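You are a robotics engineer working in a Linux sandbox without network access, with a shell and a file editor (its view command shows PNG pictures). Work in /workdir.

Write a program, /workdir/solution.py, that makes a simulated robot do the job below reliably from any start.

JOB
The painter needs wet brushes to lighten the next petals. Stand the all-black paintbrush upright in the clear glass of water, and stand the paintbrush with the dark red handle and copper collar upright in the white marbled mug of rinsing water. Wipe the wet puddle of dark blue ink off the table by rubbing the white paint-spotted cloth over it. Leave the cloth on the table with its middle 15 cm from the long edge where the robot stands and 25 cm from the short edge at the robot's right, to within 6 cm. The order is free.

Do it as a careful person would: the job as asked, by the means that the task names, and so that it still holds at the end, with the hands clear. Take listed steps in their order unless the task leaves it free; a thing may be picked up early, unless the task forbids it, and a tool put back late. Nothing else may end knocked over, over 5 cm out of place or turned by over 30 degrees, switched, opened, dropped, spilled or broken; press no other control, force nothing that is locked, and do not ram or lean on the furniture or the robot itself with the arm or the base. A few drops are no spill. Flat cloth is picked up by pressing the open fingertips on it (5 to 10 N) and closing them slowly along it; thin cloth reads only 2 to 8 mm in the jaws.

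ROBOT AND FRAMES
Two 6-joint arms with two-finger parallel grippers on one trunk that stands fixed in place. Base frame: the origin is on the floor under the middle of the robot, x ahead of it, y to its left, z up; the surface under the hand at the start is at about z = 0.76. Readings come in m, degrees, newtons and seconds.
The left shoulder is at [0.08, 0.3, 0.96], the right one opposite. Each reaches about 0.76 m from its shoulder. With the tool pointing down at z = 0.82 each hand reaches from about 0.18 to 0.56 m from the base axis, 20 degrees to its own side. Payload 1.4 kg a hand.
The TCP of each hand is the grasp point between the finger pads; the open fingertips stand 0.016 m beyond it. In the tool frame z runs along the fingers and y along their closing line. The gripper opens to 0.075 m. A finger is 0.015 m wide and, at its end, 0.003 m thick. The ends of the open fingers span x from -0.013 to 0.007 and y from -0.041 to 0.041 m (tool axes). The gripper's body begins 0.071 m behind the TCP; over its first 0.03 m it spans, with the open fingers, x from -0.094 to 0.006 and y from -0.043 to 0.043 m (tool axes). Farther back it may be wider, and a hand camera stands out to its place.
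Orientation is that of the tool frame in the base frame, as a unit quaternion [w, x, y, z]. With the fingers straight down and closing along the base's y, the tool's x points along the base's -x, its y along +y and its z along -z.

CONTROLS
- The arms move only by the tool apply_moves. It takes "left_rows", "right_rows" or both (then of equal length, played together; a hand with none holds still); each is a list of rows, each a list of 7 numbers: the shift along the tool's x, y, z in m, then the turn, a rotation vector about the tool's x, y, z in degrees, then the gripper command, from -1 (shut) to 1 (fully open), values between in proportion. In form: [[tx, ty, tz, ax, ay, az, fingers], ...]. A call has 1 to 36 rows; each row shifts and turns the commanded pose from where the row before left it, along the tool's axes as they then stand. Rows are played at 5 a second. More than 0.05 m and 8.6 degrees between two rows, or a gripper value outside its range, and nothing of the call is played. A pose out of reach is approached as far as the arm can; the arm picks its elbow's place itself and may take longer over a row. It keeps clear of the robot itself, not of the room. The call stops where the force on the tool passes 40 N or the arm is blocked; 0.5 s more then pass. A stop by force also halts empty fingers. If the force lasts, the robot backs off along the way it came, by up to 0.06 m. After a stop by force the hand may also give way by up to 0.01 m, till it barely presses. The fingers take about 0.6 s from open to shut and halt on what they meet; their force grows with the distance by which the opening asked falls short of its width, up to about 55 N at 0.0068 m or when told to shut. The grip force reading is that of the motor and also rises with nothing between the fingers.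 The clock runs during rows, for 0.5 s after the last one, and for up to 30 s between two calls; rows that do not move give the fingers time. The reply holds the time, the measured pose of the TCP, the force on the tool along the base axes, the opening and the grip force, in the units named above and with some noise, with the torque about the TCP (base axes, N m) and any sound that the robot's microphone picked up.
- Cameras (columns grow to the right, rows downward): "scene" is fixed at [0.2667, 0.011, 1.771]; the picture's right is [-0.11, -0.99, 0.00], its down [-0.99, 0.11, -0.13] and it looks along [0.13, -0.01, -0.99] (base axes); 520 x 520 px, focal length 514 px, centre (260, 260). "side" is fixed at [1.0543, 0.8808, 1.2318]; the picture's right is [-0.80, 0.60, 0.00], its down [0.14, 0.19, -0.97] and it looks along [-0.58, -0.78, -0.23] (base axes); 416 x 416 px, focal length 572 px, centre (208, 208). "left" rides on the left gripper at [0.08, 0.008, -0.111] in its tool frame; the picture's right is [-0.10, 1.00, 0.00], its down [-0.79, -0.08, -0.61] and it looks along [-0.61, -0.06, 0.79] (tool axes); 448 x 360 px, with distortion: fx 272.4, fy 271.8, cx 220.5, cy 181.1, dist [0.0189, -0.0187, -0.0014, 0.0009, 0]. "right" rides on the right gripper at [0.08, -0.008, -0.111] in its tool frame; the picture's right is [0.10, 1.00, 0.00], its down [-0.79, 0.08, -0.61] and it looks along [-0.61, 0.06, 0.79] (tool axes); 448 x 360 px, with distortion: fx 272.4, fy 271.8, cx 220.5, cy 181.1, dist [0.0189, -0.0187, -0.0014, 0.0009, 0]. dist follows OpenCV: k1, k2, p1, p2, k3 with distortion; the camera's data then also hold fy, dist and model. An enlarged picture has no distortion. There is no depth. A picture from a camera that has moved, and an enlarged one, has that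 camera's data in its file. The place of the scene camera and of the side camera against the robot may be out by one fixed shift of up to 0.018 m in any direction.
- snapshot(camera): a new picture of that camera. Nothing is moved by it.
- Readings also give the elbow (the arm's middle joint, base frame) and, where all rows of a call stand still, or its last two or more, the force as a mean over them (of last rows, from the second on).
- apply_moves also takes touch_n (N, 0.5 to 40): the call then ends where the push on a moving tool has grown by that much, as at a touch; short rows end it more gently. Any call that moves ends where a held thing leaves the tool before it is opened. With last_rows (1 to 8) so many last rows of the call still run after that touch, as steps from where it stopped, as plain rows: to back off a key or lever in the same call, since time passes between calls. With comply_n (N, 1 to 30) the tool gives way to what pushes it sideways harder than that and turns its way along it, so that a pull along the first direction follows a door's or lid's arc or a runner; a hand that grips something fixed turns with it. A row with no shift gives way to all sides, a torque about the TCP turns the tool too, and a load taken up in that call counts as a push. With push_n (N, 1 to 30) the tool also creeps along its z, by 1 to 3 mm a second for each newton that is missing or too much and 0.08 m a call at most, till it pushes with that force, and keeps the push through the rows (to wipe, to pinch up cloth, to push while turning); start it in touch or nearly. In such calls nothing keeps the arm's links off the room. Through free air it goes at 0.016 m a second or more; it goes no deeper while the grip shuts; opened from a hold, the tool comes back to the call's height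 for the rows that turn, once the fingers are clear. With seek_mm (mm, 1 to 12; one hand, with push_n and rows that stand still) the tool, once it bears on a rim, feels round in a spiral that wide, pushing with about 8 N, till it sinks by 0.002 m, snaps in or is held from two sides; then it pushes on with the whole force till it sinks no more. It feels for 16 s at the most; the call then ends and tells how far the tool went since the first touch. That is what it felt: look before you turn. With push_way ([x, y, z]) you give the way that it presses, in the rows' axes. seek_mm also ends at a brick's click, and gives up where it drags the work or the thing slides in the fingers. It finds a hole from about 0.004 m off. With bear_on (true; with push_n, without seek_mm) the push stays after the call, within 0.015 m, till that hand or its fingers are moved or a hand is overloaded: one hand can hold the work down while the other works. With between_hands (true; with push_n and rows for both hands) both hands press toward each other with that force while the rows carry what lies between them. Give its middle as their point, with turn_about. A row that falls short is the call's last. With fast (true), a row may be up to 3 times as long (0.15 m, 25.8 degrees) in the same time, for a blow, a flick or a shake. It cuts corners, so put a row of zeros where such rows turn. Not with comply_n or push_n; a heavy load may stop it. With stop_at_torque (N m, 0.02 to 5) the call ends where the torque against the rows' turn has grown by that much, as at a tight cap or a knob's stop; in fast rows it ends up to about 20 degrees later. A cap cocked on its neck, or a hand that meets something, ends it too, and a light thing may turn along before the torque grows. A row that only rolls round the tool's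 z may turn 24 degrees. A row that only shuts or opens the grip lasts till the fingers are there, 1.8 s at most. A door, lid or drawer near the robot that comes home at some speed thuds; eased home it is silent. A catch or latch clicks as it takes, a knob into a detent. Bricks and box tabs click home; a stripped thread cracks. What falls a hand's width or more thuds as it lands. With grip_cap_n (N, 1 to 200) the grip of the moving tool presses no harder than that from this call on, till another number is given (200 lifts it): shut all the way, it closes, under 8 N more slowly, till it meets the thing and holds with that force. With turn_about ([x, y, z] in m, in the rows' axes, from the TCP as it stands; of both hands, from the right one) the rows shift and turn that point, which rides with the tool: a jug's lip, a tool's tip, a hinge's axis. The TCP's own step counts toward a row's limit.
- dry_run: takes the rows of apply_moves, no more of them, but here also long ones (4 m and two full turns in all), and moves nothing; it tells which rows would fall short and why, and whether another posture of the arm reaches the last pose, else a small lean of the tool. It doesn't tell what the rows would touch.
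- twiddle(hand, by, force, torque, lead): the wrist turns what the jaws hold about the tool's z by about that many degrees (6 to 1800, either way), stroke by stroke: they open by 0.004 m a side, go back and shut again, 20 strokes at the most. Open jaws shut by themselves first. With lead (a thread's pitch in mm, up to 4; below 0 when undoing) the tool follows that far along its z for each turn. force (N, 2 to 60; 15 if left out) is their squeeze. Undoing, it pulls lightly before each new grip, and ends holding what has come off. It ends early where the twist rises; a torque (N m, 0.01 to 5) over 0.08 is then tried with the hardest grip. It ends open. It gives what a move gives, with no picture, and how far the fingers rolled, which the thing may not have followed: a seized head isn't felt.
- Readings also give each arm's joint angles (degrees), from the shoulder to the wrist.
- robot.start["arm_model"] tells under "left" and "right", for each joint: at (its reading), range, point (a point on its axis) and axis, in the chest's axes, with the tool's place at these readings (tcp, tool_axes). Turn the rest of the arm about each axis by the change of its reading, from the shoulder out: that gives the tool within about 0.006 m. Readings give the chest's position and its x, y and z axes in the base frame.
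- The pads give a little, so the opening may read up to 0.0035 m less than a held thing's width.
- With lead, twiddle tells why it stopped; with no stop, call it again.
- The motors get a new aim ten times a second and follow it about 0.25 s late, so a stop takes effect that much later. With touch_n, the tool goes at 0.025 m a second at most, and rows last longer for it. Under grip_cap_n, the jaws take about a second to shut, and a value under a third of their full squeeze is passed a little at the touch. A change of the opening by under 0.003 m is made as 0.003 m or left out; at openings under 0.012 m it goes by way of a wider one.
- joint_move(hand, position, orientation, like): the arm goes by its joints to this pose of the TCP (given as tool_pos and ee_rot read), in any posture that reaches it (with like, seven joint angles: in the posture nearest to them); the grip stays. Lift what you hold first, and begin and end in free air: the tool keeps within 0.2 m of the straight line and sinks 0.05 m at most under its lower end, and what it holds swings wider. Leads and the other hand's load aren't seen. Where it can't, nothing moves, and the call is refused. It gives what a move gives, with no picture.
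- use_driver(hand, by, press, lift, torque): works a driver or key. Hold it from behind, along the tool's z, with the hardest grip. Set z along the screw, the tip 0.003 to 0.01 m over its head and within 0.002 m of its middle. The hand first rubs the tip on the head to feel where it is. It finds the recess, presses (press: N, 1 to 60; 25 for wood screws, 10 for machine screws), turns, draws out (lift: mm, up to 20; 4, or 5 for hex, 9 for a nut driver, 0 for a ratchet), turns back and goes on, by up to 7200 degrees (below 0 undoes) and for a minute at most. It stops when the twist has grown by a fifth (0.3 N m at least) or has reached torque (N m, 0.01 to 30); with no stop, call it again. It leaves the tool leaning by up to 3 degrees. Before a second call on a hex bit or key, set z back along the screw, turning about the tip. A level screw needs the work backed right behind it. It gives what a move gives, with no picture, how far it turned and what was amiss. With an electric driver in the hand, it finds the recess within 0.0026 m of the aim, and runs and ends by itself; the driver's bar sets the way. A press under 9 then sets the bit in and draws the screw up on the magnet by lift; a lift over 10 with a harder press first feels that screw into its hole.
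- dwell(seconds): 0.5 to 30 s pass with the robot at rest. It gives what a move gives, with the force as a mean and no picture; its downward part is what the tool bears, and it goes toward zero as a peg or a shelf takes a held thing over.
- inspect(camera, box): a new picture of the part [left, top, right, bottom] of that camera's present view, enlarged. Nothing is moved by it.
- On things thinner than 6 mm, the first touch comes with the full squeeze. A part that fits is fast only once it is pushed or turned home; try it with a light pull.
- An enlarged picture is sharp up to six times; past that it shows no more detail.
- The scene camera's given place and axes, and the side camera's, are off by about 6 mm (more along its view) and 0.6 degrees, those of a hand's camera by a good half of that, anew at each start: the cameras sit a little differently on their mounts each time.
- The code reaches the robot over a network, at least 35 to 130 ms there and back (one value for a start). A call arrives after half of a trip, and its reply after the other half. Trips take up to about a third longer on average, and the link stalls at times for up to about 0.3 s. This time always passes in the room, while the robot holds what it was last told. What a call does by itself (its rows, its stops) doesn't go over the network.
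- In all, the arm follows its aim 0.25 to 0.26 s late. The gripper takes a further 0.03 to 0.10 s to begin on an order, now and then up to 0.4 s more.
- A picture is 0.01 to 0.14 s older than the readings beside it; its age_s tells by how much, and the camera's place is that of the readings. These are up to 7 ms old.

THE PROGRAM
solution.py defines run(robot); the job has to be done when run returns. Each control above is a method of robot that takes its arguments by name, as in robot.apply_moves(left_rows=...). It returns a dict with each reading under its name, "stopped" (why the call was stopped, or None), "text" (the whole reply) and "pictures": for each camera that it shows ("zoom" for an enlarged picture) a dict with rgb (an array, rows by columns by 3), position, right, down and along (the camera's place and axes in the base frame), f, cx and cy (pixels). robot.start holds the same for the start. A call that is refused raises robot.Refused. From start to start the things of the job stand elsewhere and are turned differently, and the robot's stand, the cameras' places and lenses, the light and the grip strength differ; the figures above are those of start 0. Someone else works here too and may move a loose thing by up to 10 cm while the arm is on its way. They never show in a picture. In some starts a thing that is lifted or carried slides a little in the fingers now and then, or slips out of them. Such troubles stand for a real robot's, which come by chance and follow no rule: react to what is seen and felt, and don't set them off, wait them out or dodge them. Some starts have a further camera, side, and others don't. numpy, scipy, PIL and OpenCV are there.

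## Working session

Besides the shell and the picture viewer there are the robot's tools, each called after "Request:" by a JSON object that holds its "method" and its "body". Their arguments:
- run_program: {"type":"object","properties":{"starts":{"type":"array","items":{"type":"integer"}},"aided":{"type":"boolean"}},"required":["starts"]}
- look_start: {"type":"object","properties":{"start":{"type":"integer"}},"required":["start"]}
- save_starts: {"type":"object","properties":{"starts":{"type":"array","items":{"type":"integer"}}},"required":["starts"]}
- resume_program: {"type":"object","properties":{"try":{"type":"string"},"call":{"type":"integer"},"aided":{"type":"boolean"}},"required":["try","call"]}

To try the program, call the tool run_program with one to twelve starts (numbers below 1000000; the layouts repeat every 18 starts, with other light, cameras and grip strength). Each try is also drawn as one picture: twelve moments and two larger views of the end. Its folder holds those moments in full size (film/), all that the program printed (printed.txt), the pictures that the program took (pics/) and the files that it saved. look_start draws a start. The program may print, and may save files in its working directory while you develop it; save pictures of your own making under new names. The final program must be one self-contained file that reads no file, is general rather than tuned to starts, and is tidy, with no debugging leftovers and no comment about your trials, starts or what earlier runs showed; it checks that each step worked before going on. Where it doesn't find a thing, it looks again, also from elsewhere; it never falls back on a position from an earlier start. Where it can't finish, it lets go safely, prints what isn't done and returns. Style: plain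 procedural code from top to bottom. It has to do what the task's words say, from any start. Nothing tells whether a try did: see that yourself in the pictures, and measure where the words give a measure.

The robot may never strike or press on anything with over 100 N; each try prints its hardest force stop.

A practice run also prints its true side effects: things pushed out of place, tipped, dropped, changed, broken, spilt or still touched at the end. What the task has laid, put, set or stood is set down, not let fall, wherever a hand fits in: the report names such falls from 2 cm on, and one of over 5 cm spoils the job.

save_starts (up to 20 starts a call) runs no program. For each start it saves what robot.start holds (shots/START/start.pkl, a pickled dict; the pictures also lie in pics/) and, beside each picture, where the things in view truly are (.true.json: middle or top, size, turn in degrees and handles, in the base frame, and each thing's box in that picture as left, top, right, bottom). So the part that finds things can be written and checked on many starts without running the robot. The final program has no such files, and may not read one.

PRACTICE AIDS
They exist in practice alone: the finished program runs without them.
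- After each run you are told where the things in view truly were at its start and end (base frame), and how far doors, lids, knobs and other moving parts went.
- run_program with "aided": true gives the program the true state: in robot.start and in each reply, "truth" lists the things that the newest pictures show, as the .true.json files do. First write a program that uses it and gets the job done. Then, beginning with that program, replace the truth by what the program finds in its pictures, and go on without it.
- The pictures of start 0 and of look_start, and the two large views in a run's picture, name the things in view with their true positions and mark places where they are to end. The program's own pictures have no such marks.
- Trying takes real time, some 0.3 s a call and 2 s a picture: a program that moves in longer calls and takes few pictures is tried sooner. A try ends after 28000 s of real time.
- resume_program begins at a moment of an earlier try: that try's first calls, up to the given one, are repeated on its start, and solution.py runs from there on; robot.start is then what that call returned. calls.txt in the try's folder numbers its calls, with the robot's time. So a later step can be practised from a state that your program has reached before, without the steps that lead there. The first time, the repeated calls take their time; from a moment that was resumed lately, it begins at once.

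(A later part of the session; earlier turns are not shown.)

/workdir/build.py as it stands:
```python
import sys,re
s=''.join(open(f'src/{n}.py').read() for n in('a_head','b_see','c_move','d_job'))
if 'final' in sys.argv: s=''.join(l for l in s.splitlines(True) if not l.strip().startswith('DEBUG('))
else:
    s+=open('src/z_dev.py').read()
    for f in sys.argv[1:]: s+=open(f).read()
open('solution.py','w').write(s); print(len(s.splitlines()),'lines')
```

```bash
cd /workdir && cat src/d_job.py | head -420
```

```text
# ---------------------------------------------------------------- the table as a whole

def shaft_of(name, end, way):
    return end + np.linspace(0, BRUSHES[name]["length"], 21)[:, None] * way


def find_lying_brush(pic, name):
    """The handle's end and direction of the brush, if it lies on the table and doesn't come out of a cup."""
    mouths = [along_view(pic, now["cups"][BRUSHES[other]["cup"]], LYING * UP) for other in now["released"]]
    for middle, way in dark_lines(pic, 6):
        brush = read_brush(look(pic["camera"], middle, 0.16), middle, way)
        if brush and brush[0] == name and all(norm(shaft_of(*brush) - mouth).min() > 0.04 for mouth in mouths):
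            return brush[1:]
    return None


def find_brush_in_cup(pic, name):
    cup = BRUSHES[name]["cup"]
    if cup not in now["cups"]:
        return None
    close = look(pic["camera"], now["cups"][cup], 0.15)
    rim = find_cup(close, cup, now["cups"][cup])
    return None if rim is None else find_standing_brush(close, name, rim)


def move_cup(name, rim):
    """Note where a cup stands now; a brush in it goes along."""
    for brush in now["standing"]:
        if BRUSHES[brush]["cup"] == name:
            now["standing"][brush] += rim - now["cups"][name]
    now["cups"][name] = rim


def survey():
    """With both arms out of the way, see where the cups stand and where the table is bare."""
    for hand in SIDE:
        park(hand)
    pic = look("scene")
    for hand in SIDE:
        pic = without_arm(pic, hand)
    now["whole"]["scene"], now["eye"], now["bare"] = pic, pic["position"], bare_table(pic)
    for name in CUPS:
        rim = search(find_cup, name)
        if rim is not None:
            move_cup(name, rim)


def locate_puddle():
    """Find the puddle, and line the scene camera up with the hand by it."""
    puddle = search(find_puddle)
    if puddle is None:
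        raise Setback("the puddle isn't found")
    pic = look_down_at(puddle.mean(0), 0.07)
    near = pic and find_puddle(pic)
    if near is not None and norm(near.mean(0) - puddle.mean(0)) < 0.05:
        now["scene_shift"] = near.mean(0) - puddle.mean(0)
        DEBUG("shift", now["scene_shift"], len(puddle), len(near))
    now["puddle"] = puddle + now["scene_shift"]
    now["keep_free"].append(now["puddle"].mean(0))


def locate_cloth_place():
    """Measure the cloth's place off the table's front and right edges."""
    inside = np.array([0.42, -0.2, TABLE])
    front, right = search(find_edge, inside, -AHEAD), search(find_edge, inside, -LEFT)
    DEBUG("edges", front, right)
    if front is None or right is None:
        raise Setback("the table's edges aren't found")
    normals = np.array([front[1][:2], right[1][:2]])
    distances = [front[0] @ front[1] - CLOTH_FROM_FRONT, right[0] @ right[1] - CLOTH_FROM_RIGHT]
    now["cloth_place"] = np.append(np.linalg.solve(normals, distances), TABLE)
    now["keep_free"].append(now["cloth_place"])
    DEBUG("place", now["cloth_place"])


# ---------------------------------------------------------------- brushes

def plan_grasp(hand, ends, ways, grasp=USUAL_GRASP, backward=False):
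    """Cost and tool axes of the cheapest turn of the hand for taking each lying brush.

    The bristles point along the tool's x, as standing the brush up needs, or backward along it.
    """
    from_end, pitch = grasp
    skews = np.arange(-18, 19, 3)
    R = tool_down(bearing(ways)[:, None] + skews + 180 * backward, pitch)
    P = (ends + from_end * ways)[:, None] - R @ FINGERTIP
    cost = (skews / 5) ** 2 + abs(pitch - USUAL_GRASP[1]) / 4 + 100 * (from_end - USUAL_GRASP[0])
    cost = cost + strain(hand, joints_for(hand, P, R), at_table=True)
    cost += strain(hand, joints_for(hand, P - LIFT * R[..., 2], R))
    return cost.min(1), R[np.arange(len(R)), cost.argmin(1)]


def clear_grip(hand, end, way, R, from_end):
    """The grip's distance from the handle's end, made larger where the hand would be cramped."""
    distances = np.minimum(from_end + np.arange(0, 0.03, 0.003), 0.09)
    joints = joints_for(hand, end + distances[:, None] * way - R @ FINGERTIP, R)
    return distances[np.argmin(strain(hand, joints, at_table=True) + 800 * distances)]


def hold_of(name, R, way, from_end):
    """How the brush lies in the tool frame once the jaws have lined it up."""
    level = unit(at_height(R[:, 0], 0))
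    inside = R.T @ level * np.sign(level @ way)
    return {"name": name, "end": FINGERTIP - from_end * inside, "way": inside}


def plan_hover(hand, R, tip, place):
    """Cost and tool axes for holding the bristles at a place; the handle tips back to spare a stretched arm."""
    tilts = np.arange(0, 17, 4.0)
    tipped = turn(heading(bearing(place - shoulder(hand)) - 90), tilts) @ R[:, None]
    cost = strain(hand, joints_for(hand, place - tipped @ tip, tipped)) + tilts / 6
    return cost.min(1), tipped[np.arange(len(R)), cost.argmin(1)]


def plan_standing(hand, hold):
    """Cheapest way to stand the held brush up: (cost, tool axes, bristles' place for a last look)."""
    brush = BRUSHES[hold["name"]]
    cup, rim = CUPS[brush["cup"]], now["cups"][brush["cup"]]
    swings, sides = combinations(range(-75, 76, 15), (-110, -90, -65, -35, 0, 35, 65, 90, 110))
    facing = bearing(rim - shoulder(hand)) + swings
    upright = np.array([np.cross(hold["way"], [0, -1, 0]), [0, 1, 0], -hold["way"]]) * [[-1], [1], [1]]
    R = turn(heading(facing + sides + 90), RELEASE_LEAN) @ turn(UP, facing) @ upright
    axis, foot = -R @ hold["way"], R @ (hold["end"] + brush["firm"] * hold["way"])
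    deep = at_height(rim, cup["floor"]) - 0.045 * at_height(axis, 0) - foot
    joints = joints_for(hand, deep, R)
    cost = strain(hand, joints) + strain(hand, joints_for(hand, deep - 0.07 * R[..., 2], R))
    cost += 2 * plan_hover(hand, R, hold["end"] + brush["firm"] * hold["way"], rim + 0.04 * UP)[0]
    cost += 6 * hidden(hand, joints, rim + cup["mouth"] * heading(np.arange(0, 360, 30.0))).mean(-1)
    cost += np.abs(swings) / 40 + np.abs(np.abs(sides) - 90) / 60

    rest = np.radians(cup["rest"])
    for stray in (-40, 0, 40):
        resting = heading(facing + sides + stray) * np.sin(rest) + UP * np.cos(rest)
        top = at_height(rim + 0.12 * at_height(resting, 0) / np.sin(rest), TABLE)
        cost += ramp(norm(np.cross(resting, unit(now["eye"] - rim))), 0.5, 0.2)
        for other in [middle for middle in now["cups"].values() if middle is not rim] + now["keep_free"]:
            cost += 3 * ramp(norm(top - at_height(other, TABLE)), 0.2, 0.05)

    bearings, distances = combinations(range(0, 360, 30), (0.085, 0.12, 0.16))
    spots = rim + 0.035 * UP + distances[:, None] * heading(bearings)
    joints = joints_for(hand, spots - foot[:, None], R[:, None])
    shaft = spots[:, None] + np.array([-0.02, 0.02, 0.06])[:, None] * axis[:, None, None]
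    slant = norm(np.cross(axis[:, None], unit(now["eye"] - spots)))
    behind = room_at(along_view(now["whole"]["scene"], shaft, TABLE * UP)).min(-1)
    view = 10 * hidden(hand, joints, shaft).mean(-1) + 15 * ramp(slant, 0.5, 0.15) + 12 * ramp(behind, 0.035, 0)
    view += 6 * hidden(hand, joints, rim + cup["mouth"] * heading(np.arange(0, 360, 60.0))).mean(-1)
    view += strain(hand, joints, hold) + 15 * distances
    pose, spot = peak(-(cost[:, None] + view))
    DEBUG("standing plan", hand, cost[pose], view[pose, spot], swings[pose], sides[pose], bearings[spot], distances[spot], slant[pose, spot], behind[pose, spot])
    return cost[pose] + view[pose, spot], R[pose], spots[spot]


def plan_laying(hand, hold, start):
    """Cheapest way to lay the held brush on bare table, handy for the usual grasp: (cost, tool position, axes)."""
    xs, ys, yaws = combinations(np.arange(0.24, 0.43, 0.03), np.arange(-0.24, 0.25, 0.02), range(-180, 180, 10))
    ends, ways = np.stack([xs, ys, LYING + 0 * xs], -1), heading(yaws)
    stretches = ends[:, None] + np.linspace(0, 0.2, 9)[:, None] * ways[:, None]
    pitch = np.degrees(np.arctan(hold["way"][2] / hold["way"][0]))
    R = tool_down(yaws + 180 * (hold["way"][0] < 0), pitch)
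    P = ends - R @ hold["end"]
    cost = 100 * ramp(room_at(stretches).min(-1), 0.05, 0) ** 2 + 10 * norm(P - start)
    cost += strain(hand, joints_for(hand, P, R), hold, at_table=True)
    cost += strain(hand, joints_for(hand, P - 0.07 * R[..., 2], R))
    for other in now["keep_free"]:
        cost += 8 * ramp(norm(stretches - other).min(-1), 0.14, 0.08)
    fair = np.flatnonzero(cost < cost.min() + 40)
    total = cost[fair] + np.minimum(plan_grasp("right", ends[fair], ways[fair])[0], 40)
    best = fair[total.argmin()]
    DEBUG("lay", ends[best], yaws[best], total.min(), room_at(stretches[best]).min(), total.min() - cost[best])
    return total.min(), P[best], R[best]


def plan_pick(name, end, way):
    """Cheapest way to take the brush: (cost, hand, tool axes, grasp, what follows)."""
    options = []
    for hand, grasp, backward in itertools.product(SIDE, GRASPS, (False, True)):
        (cost,), (R,) = plan_grasp(hand, end[None], way[None], grasp, backward)
        cost += 4 * (hand == "left") + 12 * now["tried"].count((name, hand, grasp))
        options.append((cost, hand, R, grasp, backward))
    usual = hold_of(name, tool_down(0.0, USUAL_GRASP[1]), AHEAD, USUAL_GRASP[0])
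    detour = plan_standing("right", usual)[0] + (60 if name in now["relaid"] else 12)
    best = (np.inf,)
    for cost, hand, R, grasp, backward in sorted(options, key=by_cost):
        hold = hold_of(name, R, way, clear_grip(hand, end, way, R, grasp[0]))
        if cost < best[0] and not backward:
            total = cost + plan_standing(hand, hold)[0]
            best = min(best, (total, hand, R, grasp, put_in_cup), key=by_cost)
        if cost + detour < best[0]:
            total = cost + detour + plan_laying(hand, hold, end)[0]
            best = min(best, (total, hand, R, grasp, lay_brush_down), key=by_cost)
    DEBUG("pick plan", name, end, bearing(way), detour, best[0], best[1], bearing(best[2][:, 0]), best[3], best[4].__name__)
    return best


def pick_brush(hand, name, end, way, R, from_end):
    """Come down on the handle, guided by the hand camera, and lift the brush."""
    def above(height):
        return end + from_end * way - R @ FINGERTIP - height * R[:, 2]

    travel(hand, joints_for(hand, above(0.09), R), grip=1)
    for within in (0.028, 0.012):
        handle = find_handle(look(hand), end, way, within)
        if handle is None:
            raise Setback(f"the {name} brush isn't where it was seen")
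        # A handle that juts over the table's edge looks shorter from afar; the grip stays over the table.
        jut = max((end - handle[0]) @ way - within, 0)
        end, way = handle
        from_end = clear_grip(hand, end, way, R, from_end + jut)
        DEBUG("from_end", from_end)
        reach(hand, above(0.025), R, 0.006, grip=0)
    stay(hand, 14, push_n=3)
    stay(hand, 8, grip=-1, grip_cap_n=6)
    stay(hand, 3, grip_cap_n=30)
    if not 0.002 < opening(hand) < 0.013:
        raise Setback(f"the jaws didn't close on the {name} brush")
    P, closed = tool(hand)
    now["hold"][hand] = hold_of(name, R, way, (P + closed @ FINGERTIP - end) @ way)
    DEBUG("hold", now["hold"][hand], opening(hand))
    reach(hand, P - LIFT * R[:, 2], R, 0.025)
    check_hold(hand)


def check_hold(hand):
    if opening(hand) < 0.002:
        raise Setback("the brush slipped out of the fingers")


def lay_brush_down(hand):
    _, P, R = plan_laying(hand, now["hold"][hand], tool(hand)[0])
    travel(hand, joints_for(hand, P - 0.07 * R[:, 2], R))
    reach(hand, P - 0.02 * R[:, 2], R)
    stay(hand, 12, push_n=2)
    stay(hand, 3, grip=0)
    now["relaid"].add(now["hold"].pop(hand)["name"])
    reach(hand, P - 0.07 * R[:, 2], R, 0.025)


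def lower_into_cup(hand):
    """Measure the held brush beside its cup and lower it in; False if the cup turns out to be moved."""
    hold = now["hold"][hand]
    brush = BRUSHES[hold["name"]]
    name, planned = brush["cup"], now["cups"][brush["cup"]]
    _, R, spot = plan_standing(hand, hold)
    foot, tip = (hold["end"] + brush[part] * hold["way"] for part in ("firm", "length"))
    travel(hand, joints_for(hand, spot - R @ foot, R))
    check_hold(hand)
    pic = look("scene", (spot + 2 * planned) / 3, 0.2)
    before = without_arm(pic, hand)
    rim = find_cup(before, name, planned, 0.125)
    DEBUG("cup", None if rim is None else rim - planned)
    if rim is None:
        raise Setback(f"the {name} isn't where it was seen")
    move_cup(name, rim)
    if norm(rim - planned) > 0.025:
        return False
    P, axes = tool(hand)
    expected = np.array([P + axes @ FINGERTIP, P + axes @ tip])
    seen = find_held_brush(pic, *expected)
    if seen is None:
        raise Setback(f"the {hold['name']} brush isn't seen in the hand")
    grip_off, tip_off = seen - expected
    DEBUG("offsets", grip_off, tip_off)

    mouth = rim + 0.03 * UP - tip_off
    _, (tipped,) = plan_hover(hand, R[None], tip, mouth)
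    hover = mouth - tipped @ tip
    DEBUG("hover", np.degrees(Rotation.from_matrix(tipped @ R.T).magnitude()), joints_for(hand, hover, tipped))
    deep = at_height(rim, CUPS[name]["floor"] + 0.02) + 0.045 * at_height(R @ hold["way"], 0) - R @ foot
    deep -= 0.65 * tip_off + 0.35 * grip_off
    follow(hand, [(at_height(P, (mouth - R @ tip)[2]), R)])
    for place, axes, step in ((hover, tipped, 0.02), (deep, R, 0.012)):
        reach(hand, place, axes, 0.006, step=step)
        check_hold(hand)
        if not still_there(before, without_arm(look("scene", rim, 0.1), hand), rim, 0.05):
            reach(hand, hover + 0.01 * UP, tipped, 0.015)
            return False
    return True


def put_in_cup(hand):
    """Lower the held brush to its cup's floor and let it lean against the rim."""
    hold = now["hold"][hand]
    if not any(lower_into_cup(hand) for _ in range(3)):
        raise Setback(f"the {hold['name']} brush didn't get into its cup")
    R = tool(hand)[1]
    stay(hand, 16, push_n=1.5, push_way=hold["way"].tolist())
    # Take the push off the soft joints, or the hand would sink onto the rim as it opens.
    touch = tool(hand)[0][2]
    for _ in range(6):
        if tool(hand)[0][2] < touch + 0.001:
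            lift_a_little(hand, 0.007)
    stay(hand, 1, grip=-0.55)
    for grip in (-0.3, 0, 0.4, 0.8):
        lift_a_little(hand, 0.004, grip)
    del now["hold"][hand]
    cup = BRUSHES[hold["name"]]["cup"]
    lean = unit(at_height(-R @ hold["way"], 0))
    resting = lean * np.tan(np.radians(CUPS[cup]["rest"])) + UP
    now["standing"][hold["name"]] = now["cups"][cup] + CUPS[cup]["mouth"] * lean + np.outer([0.02, 0.04, 0.06], resting)
    now["released"].add(hold["name"])
    P = tool(hand)[0]
    follow(hand, [(P - 0.07 * R[:, 2], R), (P - 0.1 * R[:, 2] + 0.1 * UP, R)], step=0.02)


def stand_brush(name):
    """Bring the brush into its cup, or first to a better place if no hand can do that from where it lies."""
    if BRUSHES[name]["cup"] not in now["cups"]:
        raise Setback(f"the {BRUSHES[name]['cup']} isn't found")
    brush = search(find_lying_brush, name)
    if brush is None:
        raise Setback(f"the {name} brush isn't found")
    end, way = brush
    offsets = work_grid(LYING, MAP_STEP) - (end + 0.1 * way)
    now["bare"] |= (np.abs(offsets @ way) < 0.12) & (np.abs(offsets @ np.cross(UP, way)) < 0.018)
    cost, hand, R, grasp, put = plan_pick(name, end, way)
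    if cost > 110:
        raise Setback(f"the {name} brush lies out of reach")
    now["tried"].append((name, hand, grasp))
    pick_brush(hand, name, end, way, R, grasp[0])
    put(hand)


def brush_stands(name):
    """Whether the released brush is seen in its cup, and not on the table."""
    if name not in now["released"]:
        return False
    pic = now["whole"]["scene"]
    now["standing"].pop(name, None)
    if find_lying_brush(pic, name) is not None:
        now["released"].discard(name)
        return False
    points = search(find_brush_in_cup, name)
    if points is not None:
        now["standing"][name] = points
    return points is not None


# ---------------------------------------------------------------- cloth

def rubbing_strokes(ink, start):
    """Back-and-forth strokes over the ink that come from the start's side and end there."""
    middle = ink.mean(0)
    way = unit(at_height(middle - start, 0))
    across = np.cross(UP, way)
    length, width = np.abs((ink - middle) @ way).max() + 0.02, np.abs((ink - middle) @ across).max() * 0.6
    return [middle + along * length * way + lane * width * across for lane in (0, 1, -1, 0) for along in (-1, 1, -1)]


def use_cloth(ink=None):
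    """Pinch the cloth at its middle, rub it over the ink if there is any, and leave it at its place."""
    cloth = search(find_cloth)
    if cloth is None:
        raise Setback("the cloth isn't found")
    place = cloth if now["cloth_place"] is None else now["cloth_place"]
    strokes = [] if ink is None else rubbing_strokes(ink, cloth)
    z = TABLE + 0.018
    corners = at_height(np.array([cloth, *strokes, place]), z)
    path = np.linspace(corners[:-1], corners[1:], 5).reshape(-1, 1, 3)
    yaws = np.arange(0, 360, 15.0)
    options = []
    for hand in SIDE:
        joints = joints_for(hand, path, tool_down(yaws))
        cost = strain(hand, joints, at_table=True).max(0) + 2 * np.abs(np.sin(np.radians(yaws))) + 3 * (hand == "left")
        options.append((cost.min(), hand, tool_down(yaws[cost.argmin()])))
    cost, hand, R = min(options, key=by_cost)
    DEBUG("cloth", cloth, hand, cost, bearing(R[:, 0]))
    if cost > 60:
        raise Setback("the cloth can't be used from where it lies")

    before = look("scene", cloth, 0.16)
    travel(hand, joints_for(hand, corners[0] + 0.11 * UP, R), grip=1)
    reach(hand, corners[0] + 0.025 * UP, R)
    if not still_there(before, without_arm(look("scene", cloth, 0.16), hand), cloth, 0.11):
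        raise Setback("the cloth isn't where it was seen")
    stay(hand, 12, push_n=6)
    stay(hand, 14, grip=np.linspace(0.85, -1.15, 14).clip(-1), push_n=6, grip_cap_n=200)
    DEBUG("pinch", opening(hand))
    if opening(hand) < 0.0015:
        raise Setback("the jaws didn't get the cloth")
    reach(hand, at_height(tool(hand)[0], z + 0.015), R, 0.01)
    if strokes:
        reach(hand, corners[1] + 0.012 * UP, R, 0.012, step=0.015)
        stay(hand, 6, push_n=4)
        height = tool(hand)[0][2]
        follow(hand, [(at_height(point, height), R) for point in strokes[1:]], step=0.01, push_n=4)
        reach(hand, at_height(tool(hand)[0], z + 0.015), R, 0.015)
    reach(hand, corners[-1] + 0.01 * UP, R, 0.01, step=0.015)
    if opening(hand) < 0.0015:
        raise Setback("the cloth slipped out of the fingers")
    follow(hand, [(corners[-1] + 0.003 * UP, R)])
    now["cloth"] = place
    stay(hand, 5, grip=np.linspace(-0.6, 1, 5))
    rise(hand)


def remaining_ink():
    return ink_left(look("scene", now["puddle"].mean(0), 0.11), now["puddle"])


def cloth_lies_right():
    cloth = search(find_cloth)
    DEBUG("cloth check", None if cloth is None else cloth - now["cloth_place"])
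    return cloth is not None and norm(cloth - now["cloth_place"]) < 0.03


# ---------------------------------------------------------------- the job

JOBS = {
    "puddle": "finding the puddle",
    "cloth_place": "finding the cloth's place",
    "red": "standing the red brush in the mug",
    "ink": "wiping the ink off the table",
    "cloth": "leaving the cloth at its place",
    "black": "standing the black brush in the glass",
}
NEEDS = {"ink": "puddle", "cloth": "cloth_place"}
MOST_TRIES = 6


def recover():
```

```bash
cd /workdir && sed -n 418,520p src/d_job.py; cat src/z_dev.py; cat tmp/hook_black.py; cat summ.py; cat tmp/gap.py; cat tmp/endcheck.py; cat tmp/hook_trouble.py
```

```text
def recover():
    """Get clear of whatever the hands were at, lay down a brush that is still held, and park the arms."""
    now["reply"] = now["robot"].dwell(seconds=0.5)
    for hand in SIDE:
        if np.abs(posture(hand) - PARKED).max() > 8:
            if hand not in now["hold"] or opening(hand) < 0.002:
                now["hold"].pop(hand, None)
                stay(hand, 3, grip=max(now["grip"][hand], 0.3))
            rise(hand)
            if hand in now["hold"]:
                lay_brush_down(hand)
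            park(hand)


def is_done(job):
    if job in BRUSHES:
        return brush_stands(job)
    if job == "ink":
        return now["puddle"] is not None and len(remaining_ink()) == 0
    if job == "cloth":
        return now["cloth_place"] is not None and cloth_lies_right()
    return now[job] is not None


def do(job):
    if job == "puddle":
        locate_puddle()
    elif job == "cloth_place":
        locate_cloth_place()
    elif job in BRUSHES:
        stand_brush(job)
    else:
        use_cloth(now["puddle"] if job == "ink" else None)


def in_cloths_way(name):
    brush = find_lying_brush(now["whole"]["scene"], name)
    return brush is not None and any(norm(shaft_of(name, *brush) - place).min() < 0.135 for place in now["keep_free"])


def next_job(done, tries):
    """The first part that is still to be done; when none is, the finished ones are looked at once more."""
    for job in sorted(JOBS, key=lambda job: job in done):
        if is_done(job):
            done.add(job)
            continue
        done.discard(job)
        if tries[job] >= MOST_TRIES or (job in NEEDS and NEEDS[job] not in done):
            continue
        if job in NEEDS and tries["black"] < MOST_TRIES and in_cloths_way("black"):
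            return "black"
        return job
    return None


def run(robot):
    now.update(
        robot=robot,
        reply=robot.start,  # the newest readings
        grip={"right": 1, "left": 1},  # each gripper's last command
        hold={},  # for a hand that holds a brush: its name, end and direction in the tool frame
        whole={},  # each camera's newest whole picture
        scene_shift=np.zeros(3),  # correction to the scene camera's given place
        cups={},  # the middle of each cup's rim
        standing={},  # points along each brush that sticks out of its cup
        released=set(),  # brushes let go in their cups
        relaid=set(),  # brushes laid back on the table
        tried=[],  # (brush, hand, grasp) of each pick so far, so that a new try differs
        keep_free=[],  # places on the table where the cloth has to get
        puddle=None, cloth=None, cloth_place=None)
    tries, done = dict.fromkeys(JOBS, 0), set()
    for _ in range(MOST_TRIES * len(JOBS) + 10):
        try:
            recover()
            survey()
            job = next_job(done, tries)
            if job is None:
                break
            tries[job] += 1
            DEBUG("JOB", job)
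            do(job)
        except (Setback, robot.Refused) as trouble:
            print(trouble)
    for job in JOBS:
        if job not in done:
            print("Not done:", JOBS[job])


_run = run
_log = []
def _fmt(v):
    if isinstance(v, (float, np.floating)): return f"{v:.4g}" if abs(v) < 0.1 else f"{v:.3g}"
    if isinstance(v, np.ndarray): return "[" + " ".join(_fmt(x) for x in v) + "]"
    if isinstance(v, (list, tuple)): return "(" + " ".join(_fmt(x) for x in v) + ")"
    if isinstance(v, dict): return "{" + " ".join(f"{k}:{_fmt(x)}" for k, x in v.items()) + "}"
    return str(v)
def DEBUG(*a):
    _log.append(f"{now.get('n', 0)}/{now['reply']['clock'] if 'reply' in now else 0}: " + " ".join(_fmt(x) for x in a))
class _Spy:
    def __init__(self, robot):
        self.r, self.start, self.Refused = robot, robot.start, robot.Refused
    def __getattr__(self, name):
        def call(**kw):
            out = getattr(self.r, name)(**kw)
            now['n'] = now.get('n', 0) + 1
            if name == 'apply_moves':
                h = 'left' if 'left_rows' in kw else 'right'
                DEBUG('  .', h[0], len(kw[h + '_rows']), [k for k in kw if 'rows' not in k], np.array(out[h + '_tool_pos']), out[h + '_ft_force'], out[h + '_grip_width'], np.round(out[h + '_joint angles']).astype(int), out['stopped'] or '')
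            for t in out.get('truth') or []:
                if any(w in t['name'] for w in ('round brush', 'mug', 'glass', 'cloth')): DEBUG('  T', t['name'][:9], t['centre'], t.get('yaw'), t.get('tilt'))
            return out
        return call
def run(robot):
    import time, traceback, builtins
    globals()['print'] = lambda *a: (DEBUG('PRINT', *a), builtins.print(*a))
    try:
        _run(_Spy(robot))
    except Exception:
        DEBUG(traceback.format_exc()); raise
    finally:
        open('log.txt', 'w').write("\n".join(_log) + "\n")


JOBS = {k: JOBS[k] for k in ("puddle", "cloth_place", "red", "black")}
import sys,re,glob,numpy as np
for d in sorted(glob.glob(sys.argv[1]+'*'),key=lambda d:int(d.split('start')[1])):
    L=open(d+'/log.txt').read().splitlines()
    print('==',d,[l.split('JOB ')[1] for l in L if 'JOB' in l],[l[:60] for l in L if 'PRINT' in l])
    last={}; ev=[]
    for l in L:
        m=re.match(r'(\d+)/.*  T (marbled m|water gla) \((.*)\) (\S+) (\S+)',l)
        if m:
            v=(m.group(3),m.group(4),m.group(5))
            if m.group(2) in last and last[m.group(2)]!=v: ev.append(f"{m.group(1)}:{m.group(2)[:5]}{v}")
            last[m.group(2)]=v
    if ev: print('   ',' '.join(ev)[:400].replace("'",""))
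    f=lambda key,n:[' '.join(l.split(key)[1].split()[:n]) for l in L if key in l]
    print('    held',f(': held ',1),'off',[np.round(np.array(re.findall(r'\[(.*?)\]',l)[1].split(),float)[:2]*1000).astype(int).tolist() for l in L if 'offsets' in l],'still',[l.split()[-1] for l in L if ': still' in l],'pinch',f('pinch ',1),'st',[l.split()[3] for l in L if ': standing' in l and 'plan' not in l],'plan',[l.split(']')[1].split()[2] for l in L if 'pick plan' in l])
import sys,re,glob; sys.path.insert(0,'.')
from solution import *
for f in sorted(sum((glob.glob(f'runs/{n}_*/log.txt') for n in sys.argv[1:]),[])):
    s=''
    for l in open(f):
        if '16 (push_n push_way)' in l:
            hand='right' if '. r' in l else 'left'
            j=np.delete(np.array(re.findall(r'\[([^\]]*)\]',l)[1].split(),float),2); c,r=arm_balls(hand,j); g=c[:,2]-r-TABLE
            P,R=pose_at(hand,j)[:2]
            s+=f" | z {P[2]:.3f} table gap {g.min():.3f} ball {g.argmin()} wrist {j[3]:.0f}"
    print(f.split('/')[1].ljust(18),s)
import sys,glob; sys.path.insert(0,'.')
import numpy as np, cv2
import importlib.util
spec=importlib.util.spec_from_file_location('S','tmp/final_v2.py'); S=importlib.util.module_from_spec(spec); spec.loader.exec_module(S)
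from geo import load
tiles=[]
for d in sorted(glob.glob(f'runs/{sys.argv[1]}_*')):
    sc=sorted(glob.glob(d+'/pics/*_scene.png'))
    a,b=load(sc[1]),load(sc[-1])
    pud=S.find_puddle(a); m=pud.mean(0)
    zooms=[load(f) for f in sorted(glob.glob(d+'/pics/*_zoom.png')) if f>sc[-1]]
    z=min(zooms,key=lambda p:np.linalg.norm(S.project(p,m)-np.array(p['rgb'].shape[:2])/2))
    g=S.plane_grid(m,0.085,0.001); w=S.plane_grid(m+[0.16,-0.04,0],(0.29,0.29),0.0017)
    v=lambda p,g:S.sample(p,g)[::-1,::-1].clip(0,255).astype(np.uint8)
    left=np.vstack([v(a,g),v(z,g)]); right=cv2.resize(v(b,w),(342,342))
    t=np.ascontiguousarray(np.hstack([left,right,np.zeros((342,6,3),np.uint8)])); cv2.putText(t,d.split('start')[1],(3,14),0,0.5,(255,0,0),1); tiles.append(t)
    print(d,repr(open(d+'/printed.txt').read()[:200]))
while len(tiles)%3: tiles.append(0*tiles[0])
cv2.imwrite('tmp/end.png',np.vstack([np.hstack(tiles[i:i+3]) for i in range(0,len(tiles),3)])[...,::-1])

_check, _seen = check_hold, {}
def check_hold(hand):
    name = now["hold"][hand]["name"]
    _seen[name] = _seen.get(name, 0) + 1
    if name == "black" and _seen[name] == 1:
        DEBUG("FORCED DROP")
        stay(hand, 1, grip=-0.4)
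        stay(hand, 3, grip=-1)
    if name == "red" and _seen[name] == 3:
        raise Setback("FORCED setback")
    _check(hand)
```

```bash
cd /workdir && cat src/b_see.py
```

```text
# ---------------------------------------------------------------- pictures

def project(pic, points):
    d = np.asarray(points) - pic["position"]
    depth = np.maximum(d @ pic["along"], 1e-3)
    x, y = d @ pic["right"] / depth, d @ pic["down"] / depth
    if "dist" in pic:
        k1, k2, p1, p2, k3 = pic["dist"]
        r2 = np.minimum(x * x + y * y, 1.6)
        gain = 1 + r2 * (k1 + r2 * (k2 + r2 * k3))
        x, y = (x * gain + 2 * p1 * x * y + p2 * (r2 + 2 * x * x),
                y * gain + 2 * p2 * x * y + p1 * (r2 + 2 * y * y))
    return np.stack([pic["cx"] + pic["f"] * x - 0.5, pic["cy"] + pic.get("fy", pic["f"]) * y - 0.5], -1)


def sample(pic, points, image=None):
    """What the picture shows at a two-dimensional array of points; zero outside it."""
    image = pic["rgb"] if image is None else image
    uv = np.clip(project(pic, points), -5, 5000).astype(np.float32)
    inside = (uv >= 0).all(-1) & (uv[..., 0] <= image.shape[1] - 1) & (uv[..., 1] <= image.shape[0] - 1)
    values = cv2.remap(image.astype(np.float32), uv[..., 0], uv[..., 1], cv2.INTER_LINEAR)
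    values[~inside] = 0
    return values


def plane_grid(centre, half, step, way=AHEAD):
    """Level grid of points round a centre; its first index runs along the given way."""
    along, across = (np.arange(-round(h / step), round(h / step) + 1) * step for h in np.broadcast_to(half, 2))
    return centre + along[:, None, None] * way + across[None, :, None] * np.cross(UP, way)


def work_grid(z, step):
    return plane_grid(np.array([0.48, -0.06, z]), (0.40, 0.52), step)


def disc(radius):
    size = 2 * max(1, round(radius)) + 1
    return cv2.getStructuringElement(cv2.MORPH_ELLIPSE, (size, size))


def ring_mean(image, inner, outer):
    n = int(outer) + 2
    r = np.hypot(*np.mgrid[-n:n + 1, -n:n + 1])
    kernel = np.clip(np.minimum(r - inner, outer - r) + 0.5, 0, 1).astype(np.float32)
    return cv2.filter2D(image.astype(np.float32), -1, kernel / kernel.sum(), borderType=cv2.BORDER_REPLICATE)


def whitened(view):
    """The view with the table's typical colour scaled to one."""
    grey = view.mean(-1)
    pale = view[grey >= max(0.62 * np.percentile(grey, 92), 1)]
    return view / np.median(pale, axis=0) if len(pale) else view


def thin_darkness(view, radius):
    """How much darker than their pale surroundings the things narrower than twice the radius are."""
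    low = view.min(-1)
    round_it = cv2.morphologyEx(cv2.GaussianBlur(low, (0, 0), 0.6), cv2.MORPH_CLOSE, disc(radius))
    return np.clip(1 - low / np.maximum(round_it, 1e-3), 0, 1) * (round_it > 0.45)


def find_cup(pic, name, near=None, within=0.035):
    """Middle of the cup's rim, or None: the mug is known by its dark water, the glass by its rim."""
    cup = CUPS[name]
    z = cup["rim"] - (0.015 if name == "mug" else 0)
    step = 0.002 if near is None else 0.001
    grid = work_grid(z, step) if near is None else plane_grid(at_height(near, z), within + 0.055, step)
    view = whitened(sample(pic, grid))
    seen = ndimage.binary_erosion(view.max(-1) > 0, iterations=2)

    def ring(image, inner, outer):
        radii = inner * cup["mouth"] / step, outer * cup["mouth"] / step
        return ring_mean(image * seen, *radii) / np.maximum(ring_mean(seen, *radii), 0.1)

    blueness = view[..., 1:].min(-1) - view[..., 0]
    if name == "mug":
        dark = ramp(view.max(-1), 0.52, 0.40)
        score = 0.6 * ring(dark, -1, 0.8) + 0.4 * ring(dark, 0.8, 0.95) - 0.7 * ring(dark, 1.05, 1.35)
        score -= ring(ramp(blueness, 0.04, 0.08), -1, 1.35)
    else:
        line = ramp(thin_darkness(view, 0.004 / step), 0.06, 0.22)
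        score = ring(line, 0.98, 1.02) - 0.5 * ring(line, 1.15, 1.3) - 0.5 * ring(line, -1, 0.6)
        water = ramp(blueness, 0.02, 0.06) * (view[..., 1] > 0.45)
        score *= 0.4 + 0.6 * ramp(ring(water, -1, 0.8), 0.05, 0.35)
    score[ring_mean(seen, -1, 1.35 * cup["mouth"] / step) < (0.9 if near is None else 0.6)] = 0
    if near is not None:
        score[norm(grid - at_height(near, z)) > within] = 0
    best = peak(score)
    DEBUG(name, score[best])
    return at_height(grid[best], cup["rim"]) if score[best] > {"mug": 0.55, "glass": 0.35}[name] else None


def still_there(before, after, middle, half):
    """Whether the outlines round a point are the same in two pictures, as far as both show them."""
    grid = plane_grid(middle, half, 0.001)
    views = [sample(pic, grid).mean(-1) for pic in (before, after)]
    seen = ndimage.binary_erosion((views[0] > 0) & (views[1] > 0), iterations=6)
    a, b = ((cv2.GaussianBlur(view, (0, 0), 1.5) - cv2.GaussianBlur(view, (0, 0), 3))[seen] for view in views)
    DEBUG("still", seen.mean(), a @ a, a @ b / max(a @ a, 1))
    return a @ a < 3000 or a @ b > 0.3 * (a @ a)


def dark_lines(pic, count):
    """The most brush-like straight dark lines on the table, as (middle, direction)."""
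    step = 0.002
    grid = work_grid(LYING, step)
    dark = ramp(thin_darkness(whitened(sample(pic, grid)), 0.008 / step), 0.2, 0.5).astype(np.float32)
    angles = np.arange(0, 180, 1.5)
    scores = []
    n = round(0.09 / step)
    i, j = np.mgrid[-n:n + 1, -n:n + 1] * step
    for c, s, _ in heading(angles):
        side = np.abs(j * c - i * s)
        span = np.abs(i * c + j * s) <= 0.09
        core = span * np.clip(1.2 - side / step, 0, 1)
        flank = span * (side > 0.008) * (side < 0.016)
        scores.append(cv2.filter2D(dark, -1, (core / core.sum() - flank / flank.sum()).astype(np.float32)))
    best, which = np.max(scores, 0) * (arm_distance(grid) < 0.64), np.argmax(scores, 0)
    lines = []
    while len(lines) < count and best.max() > 0.4:
        k = peak(best)
        way, offset = heading(angles[which[k]]), grid - grid[k]
        lines.append((grid[k], way))
        best[(np.abs(offset @ way) < 0.14) & (np.abs(offset @ np.cross(UP, way)) < 0.014)] = 0
    return lines


def fit_line(pic, middle, way, span, shift, swing):
    """The dark line that best fits within a sideways shift and a swing of the given one."""
    step = 0.001
    grid = plane_grid(middle, (span, shift + span * np.tan(np.radians(swing)) + 0.02), step, way)
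    dark = ramp(thin_darkness(whitened(sample(pic, grid)), 0.008 / step), 0.2, 0.6)
    dark = cv2.GaussianBlur(dark.astype(np.float32), (0, 0), 2.0)
    rows = np.arange(dark.shape[0])
    shifts = np.arange(-shift, shift, step / 2)
    slopes = np.tan(np.radians(np.arange(-swing, swing + 0.1, 0.5)))
    columns = dark.shape[1] // 2 + shifts[:, None, None] / step + slopes[:, None] * (rows - len(rows) // 2)
    score = ndimage.map_coordinates(dark, [np.broadcast_to(rows, columns.shape), columns], order=1).mean(-1)
    a, b = peak(score)
    across = np.cross(UP, way)
    return middle + shifts[a] * across, unit(way + slopes[b] * across), float(score[a, b])


def measure_line(pic, middle, way):
    """Ends of the dark streak through a point, and its looks for each millimetre from end to end."""
    step = 0.001
    grid = plane_grid(middle, (0.22, 0.03), step, way)
    view = whitened(sample(pic, grid))
    mid, axis = len(grid) // 2, grid.shape[1] // 2
    sides = view[:, axis - 13:axis - 4].min(-1), view[:, axis + 5:axis + 14].min(-1)
    palest = np.sort([side.max(1) for side in sides], 0)
    flank = palest[1].clip(1e-3)
    dark = np.clip(1 - view[:, axis - 7:axis + 8].min(-1) / flank[:, None], 0, 1)
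    present = (dark[:, 5:-5].max(1) > 0.38) & (palest[0] > 0.55 * flank) & (flank > 0.5)
    parts, count = ndimage.label(ndimage.binary_closing(present, np.ones(9)))
    if count == 0:
        return None
    weight = np.exp(-np.abs(np.arange(len(parts)) - mid) * step / 0.04)
    rows = np.flatnonzero(parts == 1 + np.argmax(ndimage.sum(weight, parts, np.arange(1, count + 1))))
    core, darkness = view[rows, axis - 2:axis + 3].mean(1), dark[rows].max(1)
    return {"back": grid[rows[0], axis], "front": grid[rows[-1], axis], "darkness": darkness,
            "width": (dark[rows] > 0.75 * darkness.clip(0.6)[:, None]).sum(1) * step,
            "free": palest[0, rows] > 0.72 * flank[rows],
            "redness": (core[:, 0] - core[:, 1:].mean(1)) / flank[rows].clip(0.5)}


def read_brush(pic, middle, way):
    """Which brush lies along this line: (name, handle's end, direction to the bristles), or None."""
    middle, way, _ = fit_line(pic, middle, way, 0.08, 0.006, 3)
    line = measure_line(pic, middle, way)
    if line is None or not 0.16 < norm(line["front"] - line["back"]) < 0.225:
        return None
    redness, width = line["redness"], line["width"]
    copper = redness[18:55].mean(), redness[-55:-18].mean()
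    ends = width[:18].mean(), width[-18:].mean()
    DEBUG("line", middle, norm(line["front"] - line["back"]), line["free"].mean(), np.median(line["darkness"]), copper, np.median(width), ends, np.median(redness))
    if line["free"].mean() < 0.55 or np.median(line["darkness"]) < 0.78:
        return None
    if np.median(redness) > 0.02 and max(copper) > 0.065:
        name, forward = "red", copper[1] > copper[0]
    elif 0.0045 < np.median(width) < 0.0135 and min(ends) < 0.55 * max(ends):
        name, forward = "black", ends[1] < ends[0]
    else:
        return None
    way = way if forward else -way
    return name, (line["front"] + line["back"] - BRUSHES[name]["length"] * way) / 2, way


def find_handle(pic, end, way, within):
    """The handle's end and direction in a hand camera's picture, if they are about as expected."""
    middle, way, fit = fit_line(pic, end + 0.055 * way, way, 0.04, within, 9)
    line = measure_line(pic, middle, way)
    DEBUG("handle", fit, line and (line["back"] - end, bearing(way), np.median(line["redness"]), np.median(line["width"])))
    if fit < 0.45 or line is None or not -0.06 < (line["back"] - end) @ way < within + 0.005:
        return None
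    return line["back"], way


def streaks(pic, near):
    """Two images: of the thin dark things at the distance of a point, and of all dark things."""
    view = whitened(pic["rgb"].astype(np.float32))
    scale = pic["f"] / norm(near - pic["position"])
    thin = ramp(thin_darkness(view, 0.007 * scale), 0.15, 0.45)
    return cv2.GaussianBlur(thin, (0, 0), 0.0008 * scale), ramp(view.min(-1), 0.55, 0.42)


def along_view(pic, points, plane_point, normal=UP):
    """Where the camera's rays through the points meet a plane."""
    rays = points - pic["position"]
    return pic["position"] + rays * ((plane_point - pic["position"]) @ normal / (rays @ normal))[..., None]


def find_held_brush(pic, grip, tip):
    """Where a brush that should run from grip to tip is seen to be gripped and to end, or None."""
    toward = unit(pic["position"] - tip)
    start = along_view(pic, grip, tip, toward)
    way, length = unit(tip - start), norm(tip - start)
    shifts, swings = combinations(np.arange(-0.026, 0.027, 0.002), np.arange(-42, 43, 1.5))
    starts = start + shifts[:, None] * np.cross(toward, way)
    steps = np.arange(0, length + 0.06, 0.001)
    lines = starts[:, None] + steps[:, None] * (turn(toward, swings) @ way)[:, None]
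    thin, dark = (sample(pic, lines, image) for image in streaks(pic, tip))
    either = np.maximum(thin, dark)
    shaft = ndimage.uniform_filter1d(thin, 31, axis=1, origin=15, mode="constant")
    beyond = ndimage.uniform_filter1d(either, 11, axis=1, origin=-5)
    joined = np.cumsum(either, 1) / np.arange(1, len(steps) + 1)
    score = (shaft + joined) / 2 - beyond - 4 * norm(lines - tip)
    score[:, -12:] = 0
    best = peak(score)
    DEBUG("held", score[best], shaft[best], joined[best], beyond[best], length, shifts[best[0]], swings[best[0]], steps[best[1]] - length)
    if score[best] < 0.35:
        return None
    seen_tip = lines[best]
    seen_grip = seen_tip - length * unit(seen_tip - starts[best[0]])
    return along_view(pic, seen_grip, grip), along_view(pic, seen_tip, tip)


def find_standing_brush(pic, name, rim):
    """Points along the part of the brush that sticks out of its cup, or None."""
    cup = CUPS[BRUSHES[name]["cup"]]
    places, skews, leans = combinations(range(0, 360, 3), range(-24, 25, 6), cup["rest"] + np.array([-14, -7, 0, 5]))
    lean = np.radians(leans)[:, None]
    axes = heading(places + skews) * np.sin(lean) + UP * np.cos(lean)
    out = BRUSHES[name]["firm"] - (cup["rim"] - cup["floor"]) / np.cos(lean)
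    feet = rim + (cup["mouth"] - 0.004) * heading(places)
    lines = feet[:, None] + np.linspace(0.1, 0.9, 40)[:, None] * (out * axes)[:, None]
    thin, dark = (sample(pic, lines, image) for image in streaks(pic, rim))
    telling = np.maximum(thin, 1 - dark)
    flat = along_view(pic, lines, rim)
    telling *= np.abs(norm(flat - rim) - cup["mouth"] - 0.001) > 0.004
    seen = norm(flat[:, -1] - flat[:, 0]) * (thin * telling).mean(1)
    score = (thin * telling).sum(1) / telling.sum(1).clip(1) * ramp(seen, 0.005, 0.03)
    best = score.argmax()
    DEBUG("standing", name, score[best], seen[best], places[best], skews[best], leans[best])
    return feet[best] + np.linspace(0.25, 1, 4)[:, None] * out[best] * axes[best] if score[best] > 0.65 else None


def inkiness(view, step):
    """Mask of what is dark blue against the pale table round it."""
    grey = cv2.GaussianBlur(view.mean(-1), (0, 0), 0.001 / step)
    table = cv2.morphologyEx(grey, cv2.MORPH_CLOSE, np.ones((round(0.09 / step),) * 2, np.uint8))
    shade = cv2.GaussianBlur(view, (0, 0), 0.0008 / step) / np.maximum(table, 0.3)[..., None]
    red, green, blue = shade[..., 0], shade[..., 1], shade[..., 2]
    dark = (red > 0.15) & (red < 0.68) & (blue < 0.85)
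    return dark & (blue > 1.17 * red) & (blue > 1.12 * green) & (red < 1.07 * green)


def find_puddle(pic):
    """Points of the largest patch of ink, or None."""
    step = 0.002
    grid = work_grid(TABLE, step)
    view = whitened(sample(pic, grid))
    ink = cv2.morphologyEx(inkiness(view, step).astype(np.uint8), cv2.MORPH_CLOSE, disc(2))
    parts, count = ndimage.label(cv2.morphologyEx(ink, cv2.MORPH_OPEN, disc(0.008 / step)))
    best, most = None, 0.0008 / step ** 2
    for k in range(1, count + 1):
        part = (parts == k).astype(np.uint8)
        border = (cv2.dilate(part, disc(5)) - cv2.dilate(part, disc(3))) > 0
        size = part.sum() * (view[border].min(-1) > 0.65).mean() ** 2
        if size > most and np.median(view[part > 0][:, 2]) > 0.36:
            best, most = grid[part > 0], size
    return best


def ink_left(pic, puddle):
    """Points where the puddle was that still look like ink."""
    step = 0.001
    middle = puddle.mean(0)
    grid = plane_grid(middle, 0.10, step)
    ink = inkiness(whitened(sample(pic, grid)), step).astype(np.uint8)
    ink = cv2.morphologyEx(ink, cv2.MORPH_OPEN, np.ones((2, 2), np.uint8)) > 0
    return grid[ink & (norm(grid - middle) < norm(puddle - middle).max() + 0.015)]


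def cloth_outline(pic, inside):
    """Middle of the closed outline round a point along which the picture darkens outward, and how clearly."""
    angles, radii = np.arange(0, 360, 5.0), np.arange(0.025, 0.15, 0.001)
    light = sample(pic, inside + heading(angles)[:, None] * radii[:, None]).max(-1)
    light = ndimage.gaussian_filter1d(light, 1.0, axis=1)
    drop = np.clip((light[:, :-6] - light[:, 6:]) / max(np.median(light[:, :20]), 1), 0, 0.12)
    jumps = np.abs(np.subtract.outer(*[np.arange(drop.shape[1])] * 2))
    total, steps = drop[0], []
    for k in range(1, 3 * len(angles)):
        options = total - 0.0012 * jumps ** 2
        steps.append(options.argmax(1))
        total = options.max(1) + drop[k % len(angles)]
    path = [total.argmax()]
    for step in steps[::-1]:
        path.append(step[path[-1]])
    lap = np.array(path[::-1][len(angles):2 * len(angles)])
    radius = radii[lap + 3]
    middle = inside + 2 / 3 * np.average(heading(angles) * radius[:, None], axis=0, weights=radius ** 2)
    DEBUG("outline", inside, middle, np.sqrt((radius ** 2).mean()), drop[np.arange(len(lap)), lap].mean())
    return middle, drop[np.arange(len(lap)), lap].mean()


def find_cloth(pic):
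    """Middle of the cloth, known by small paint spots on white and then traced by its outline; or None."""
    step = 0.002
    grid = work_grid(TABLE + 0.005, step)
    view = whitened(sample(pic, grid))
    soft = cv2.GaussianBlur(view, (0, 0), 0.8)
    ground = cv2.medianBlur((soft * 128).clip(0, 255).astype(np.uint8), 17) / 128
    tint = soft / np.maximum(ground, 0.1)
    spotted = (np.ptp(tint, axis=-1) > 0.06) & (ground.min(-1) > 0.7) & (soft.max(-1) > 0.6)
    spotted &= cv2.dilate((view.max(-1) < 0.5).astype(np.uint8), disc(0.008 / step)) == 0
    parts, count = ndimage.label(spotted)
    area = ndimage.sum(spotted, parts, np.arange(count + 1))[parts]
    votes = (spotted & (area >= 2) & (area < 0.0005 / step ** 2)) / np.maximum(area, 1) ** 0.7
    radius = 0.06 / step
    score = ring_mean(votes, -1, radius) * np.pi * radius ** 2
    score *= ramp(ring_mean(votes * (tint[..., 1] > tint[..., 2] + 0.04), -1, radius) * np.pi * radius ** 2, -0.3, 0.5)
    score *= ramp(ring_mean(np.ptp(soft, axis=-1) > 0.22, -1, radius), 0.06, 0.02)
    score *= ramp(ring_mean(view.max(-1) < 0.5, -1, radius), 0.12, 0.03)
    score *= ramp(arm_distance(grid), 0.58, 0.5)
    if now["cloth"] is not None:
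        score *= 0.3 + 0.7 * ramp(norm(grid - now["cloth"]), 0.25, 0.15)
    best = peak(score)
    DEBUG("cloth spots", grid[best], score[best], score[norm(grid - grid[best]) > 0.16].max())
    if score[best] < 3:
        return None
    middle = np.average(grid, axis=(0, 1), weights=np.dstack([votes * (norm(grid - grid[best]) < 0.07)] * 3))
    for _ in range(2):
        middle, clearness = cloth_outline(pic, middle)
    return at_height(middle, TABLE) if clearness > 0.04 else None


def bare_table(pic):
    """Mask, on the work grid, of bare table: what is pale and plain, and isn't the cloth."""
    grid = work_grid(TABLE, MAP_STEP)
    view = whitened(sample(pic, grid))
    plain = (view.min(-1) > 0.55) & (thin_darkness(view, 0.008 / MAP_STEP) < 0.2)
    cloth = find_cloth(pic)
    return plain if cloth is None else plain & (norm(grid - cloth) > 0.11)


def find_edge(pic, inside, outward):
    """The table's edge beyond a point on it, as (point on the edge, outward normal), or None."""
    step = 0.002
    grid = plane_grid(at_height(inside, TABLE) + 0.22 * outward, (0.26, 0.55), step, outward)
    view = sample(pic, grid)
    seen = view.max(-1) > 0
    grey = cv2.GaussianBlur(whitened(view).mean(-1), (0, 0), 0.7)
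    bright = ndimage.minimum_filter1d(grey, 9, axis=0)
    dim = ndimage.maximum_filter1d(grey, 9, axis=0)
    before, after = np.roll(bright, 6, 0), np.roll(dim, -6, 0)
    edge = (before > 0.66) & (after < 0.82 * before) & (ndimage.uniform_filter1d(grey, 25, 0) < 1.0)
    edge &= np.roll(seen, -12, 0)
    edge[:12] = edge[-12:] = False
    columns = np.arange(edge.shape[1])
    rows = np.arange(edge.shape[0])
    slopes = np.tan(np.radians(np.arange(-10, 10.1, 0.25)))
    lines = rows[:, None, None] + slopes[:, None] * (columns - len(columns) // 2)
    cells = [lines, np.broadcast_to(columns, lines.shape)]
    length = ndimage.map_coordinates(edge.astype(np.float32), cells, order=1).sum(-1)
    a, b = peak(ndimage.gaussian_filter1d(length, 1.0, axis=0))
    if length[a, b] * step < 0.2:
        return None
    return grid[a, len(columns) // 2], unit(outward - slopes[b] * np.cross(UP, outward))
```

```bash
cd /workdir && python3 build.py tmp/hook_black.py && python3 -c "import solution"
```

```text
1292 lines
```

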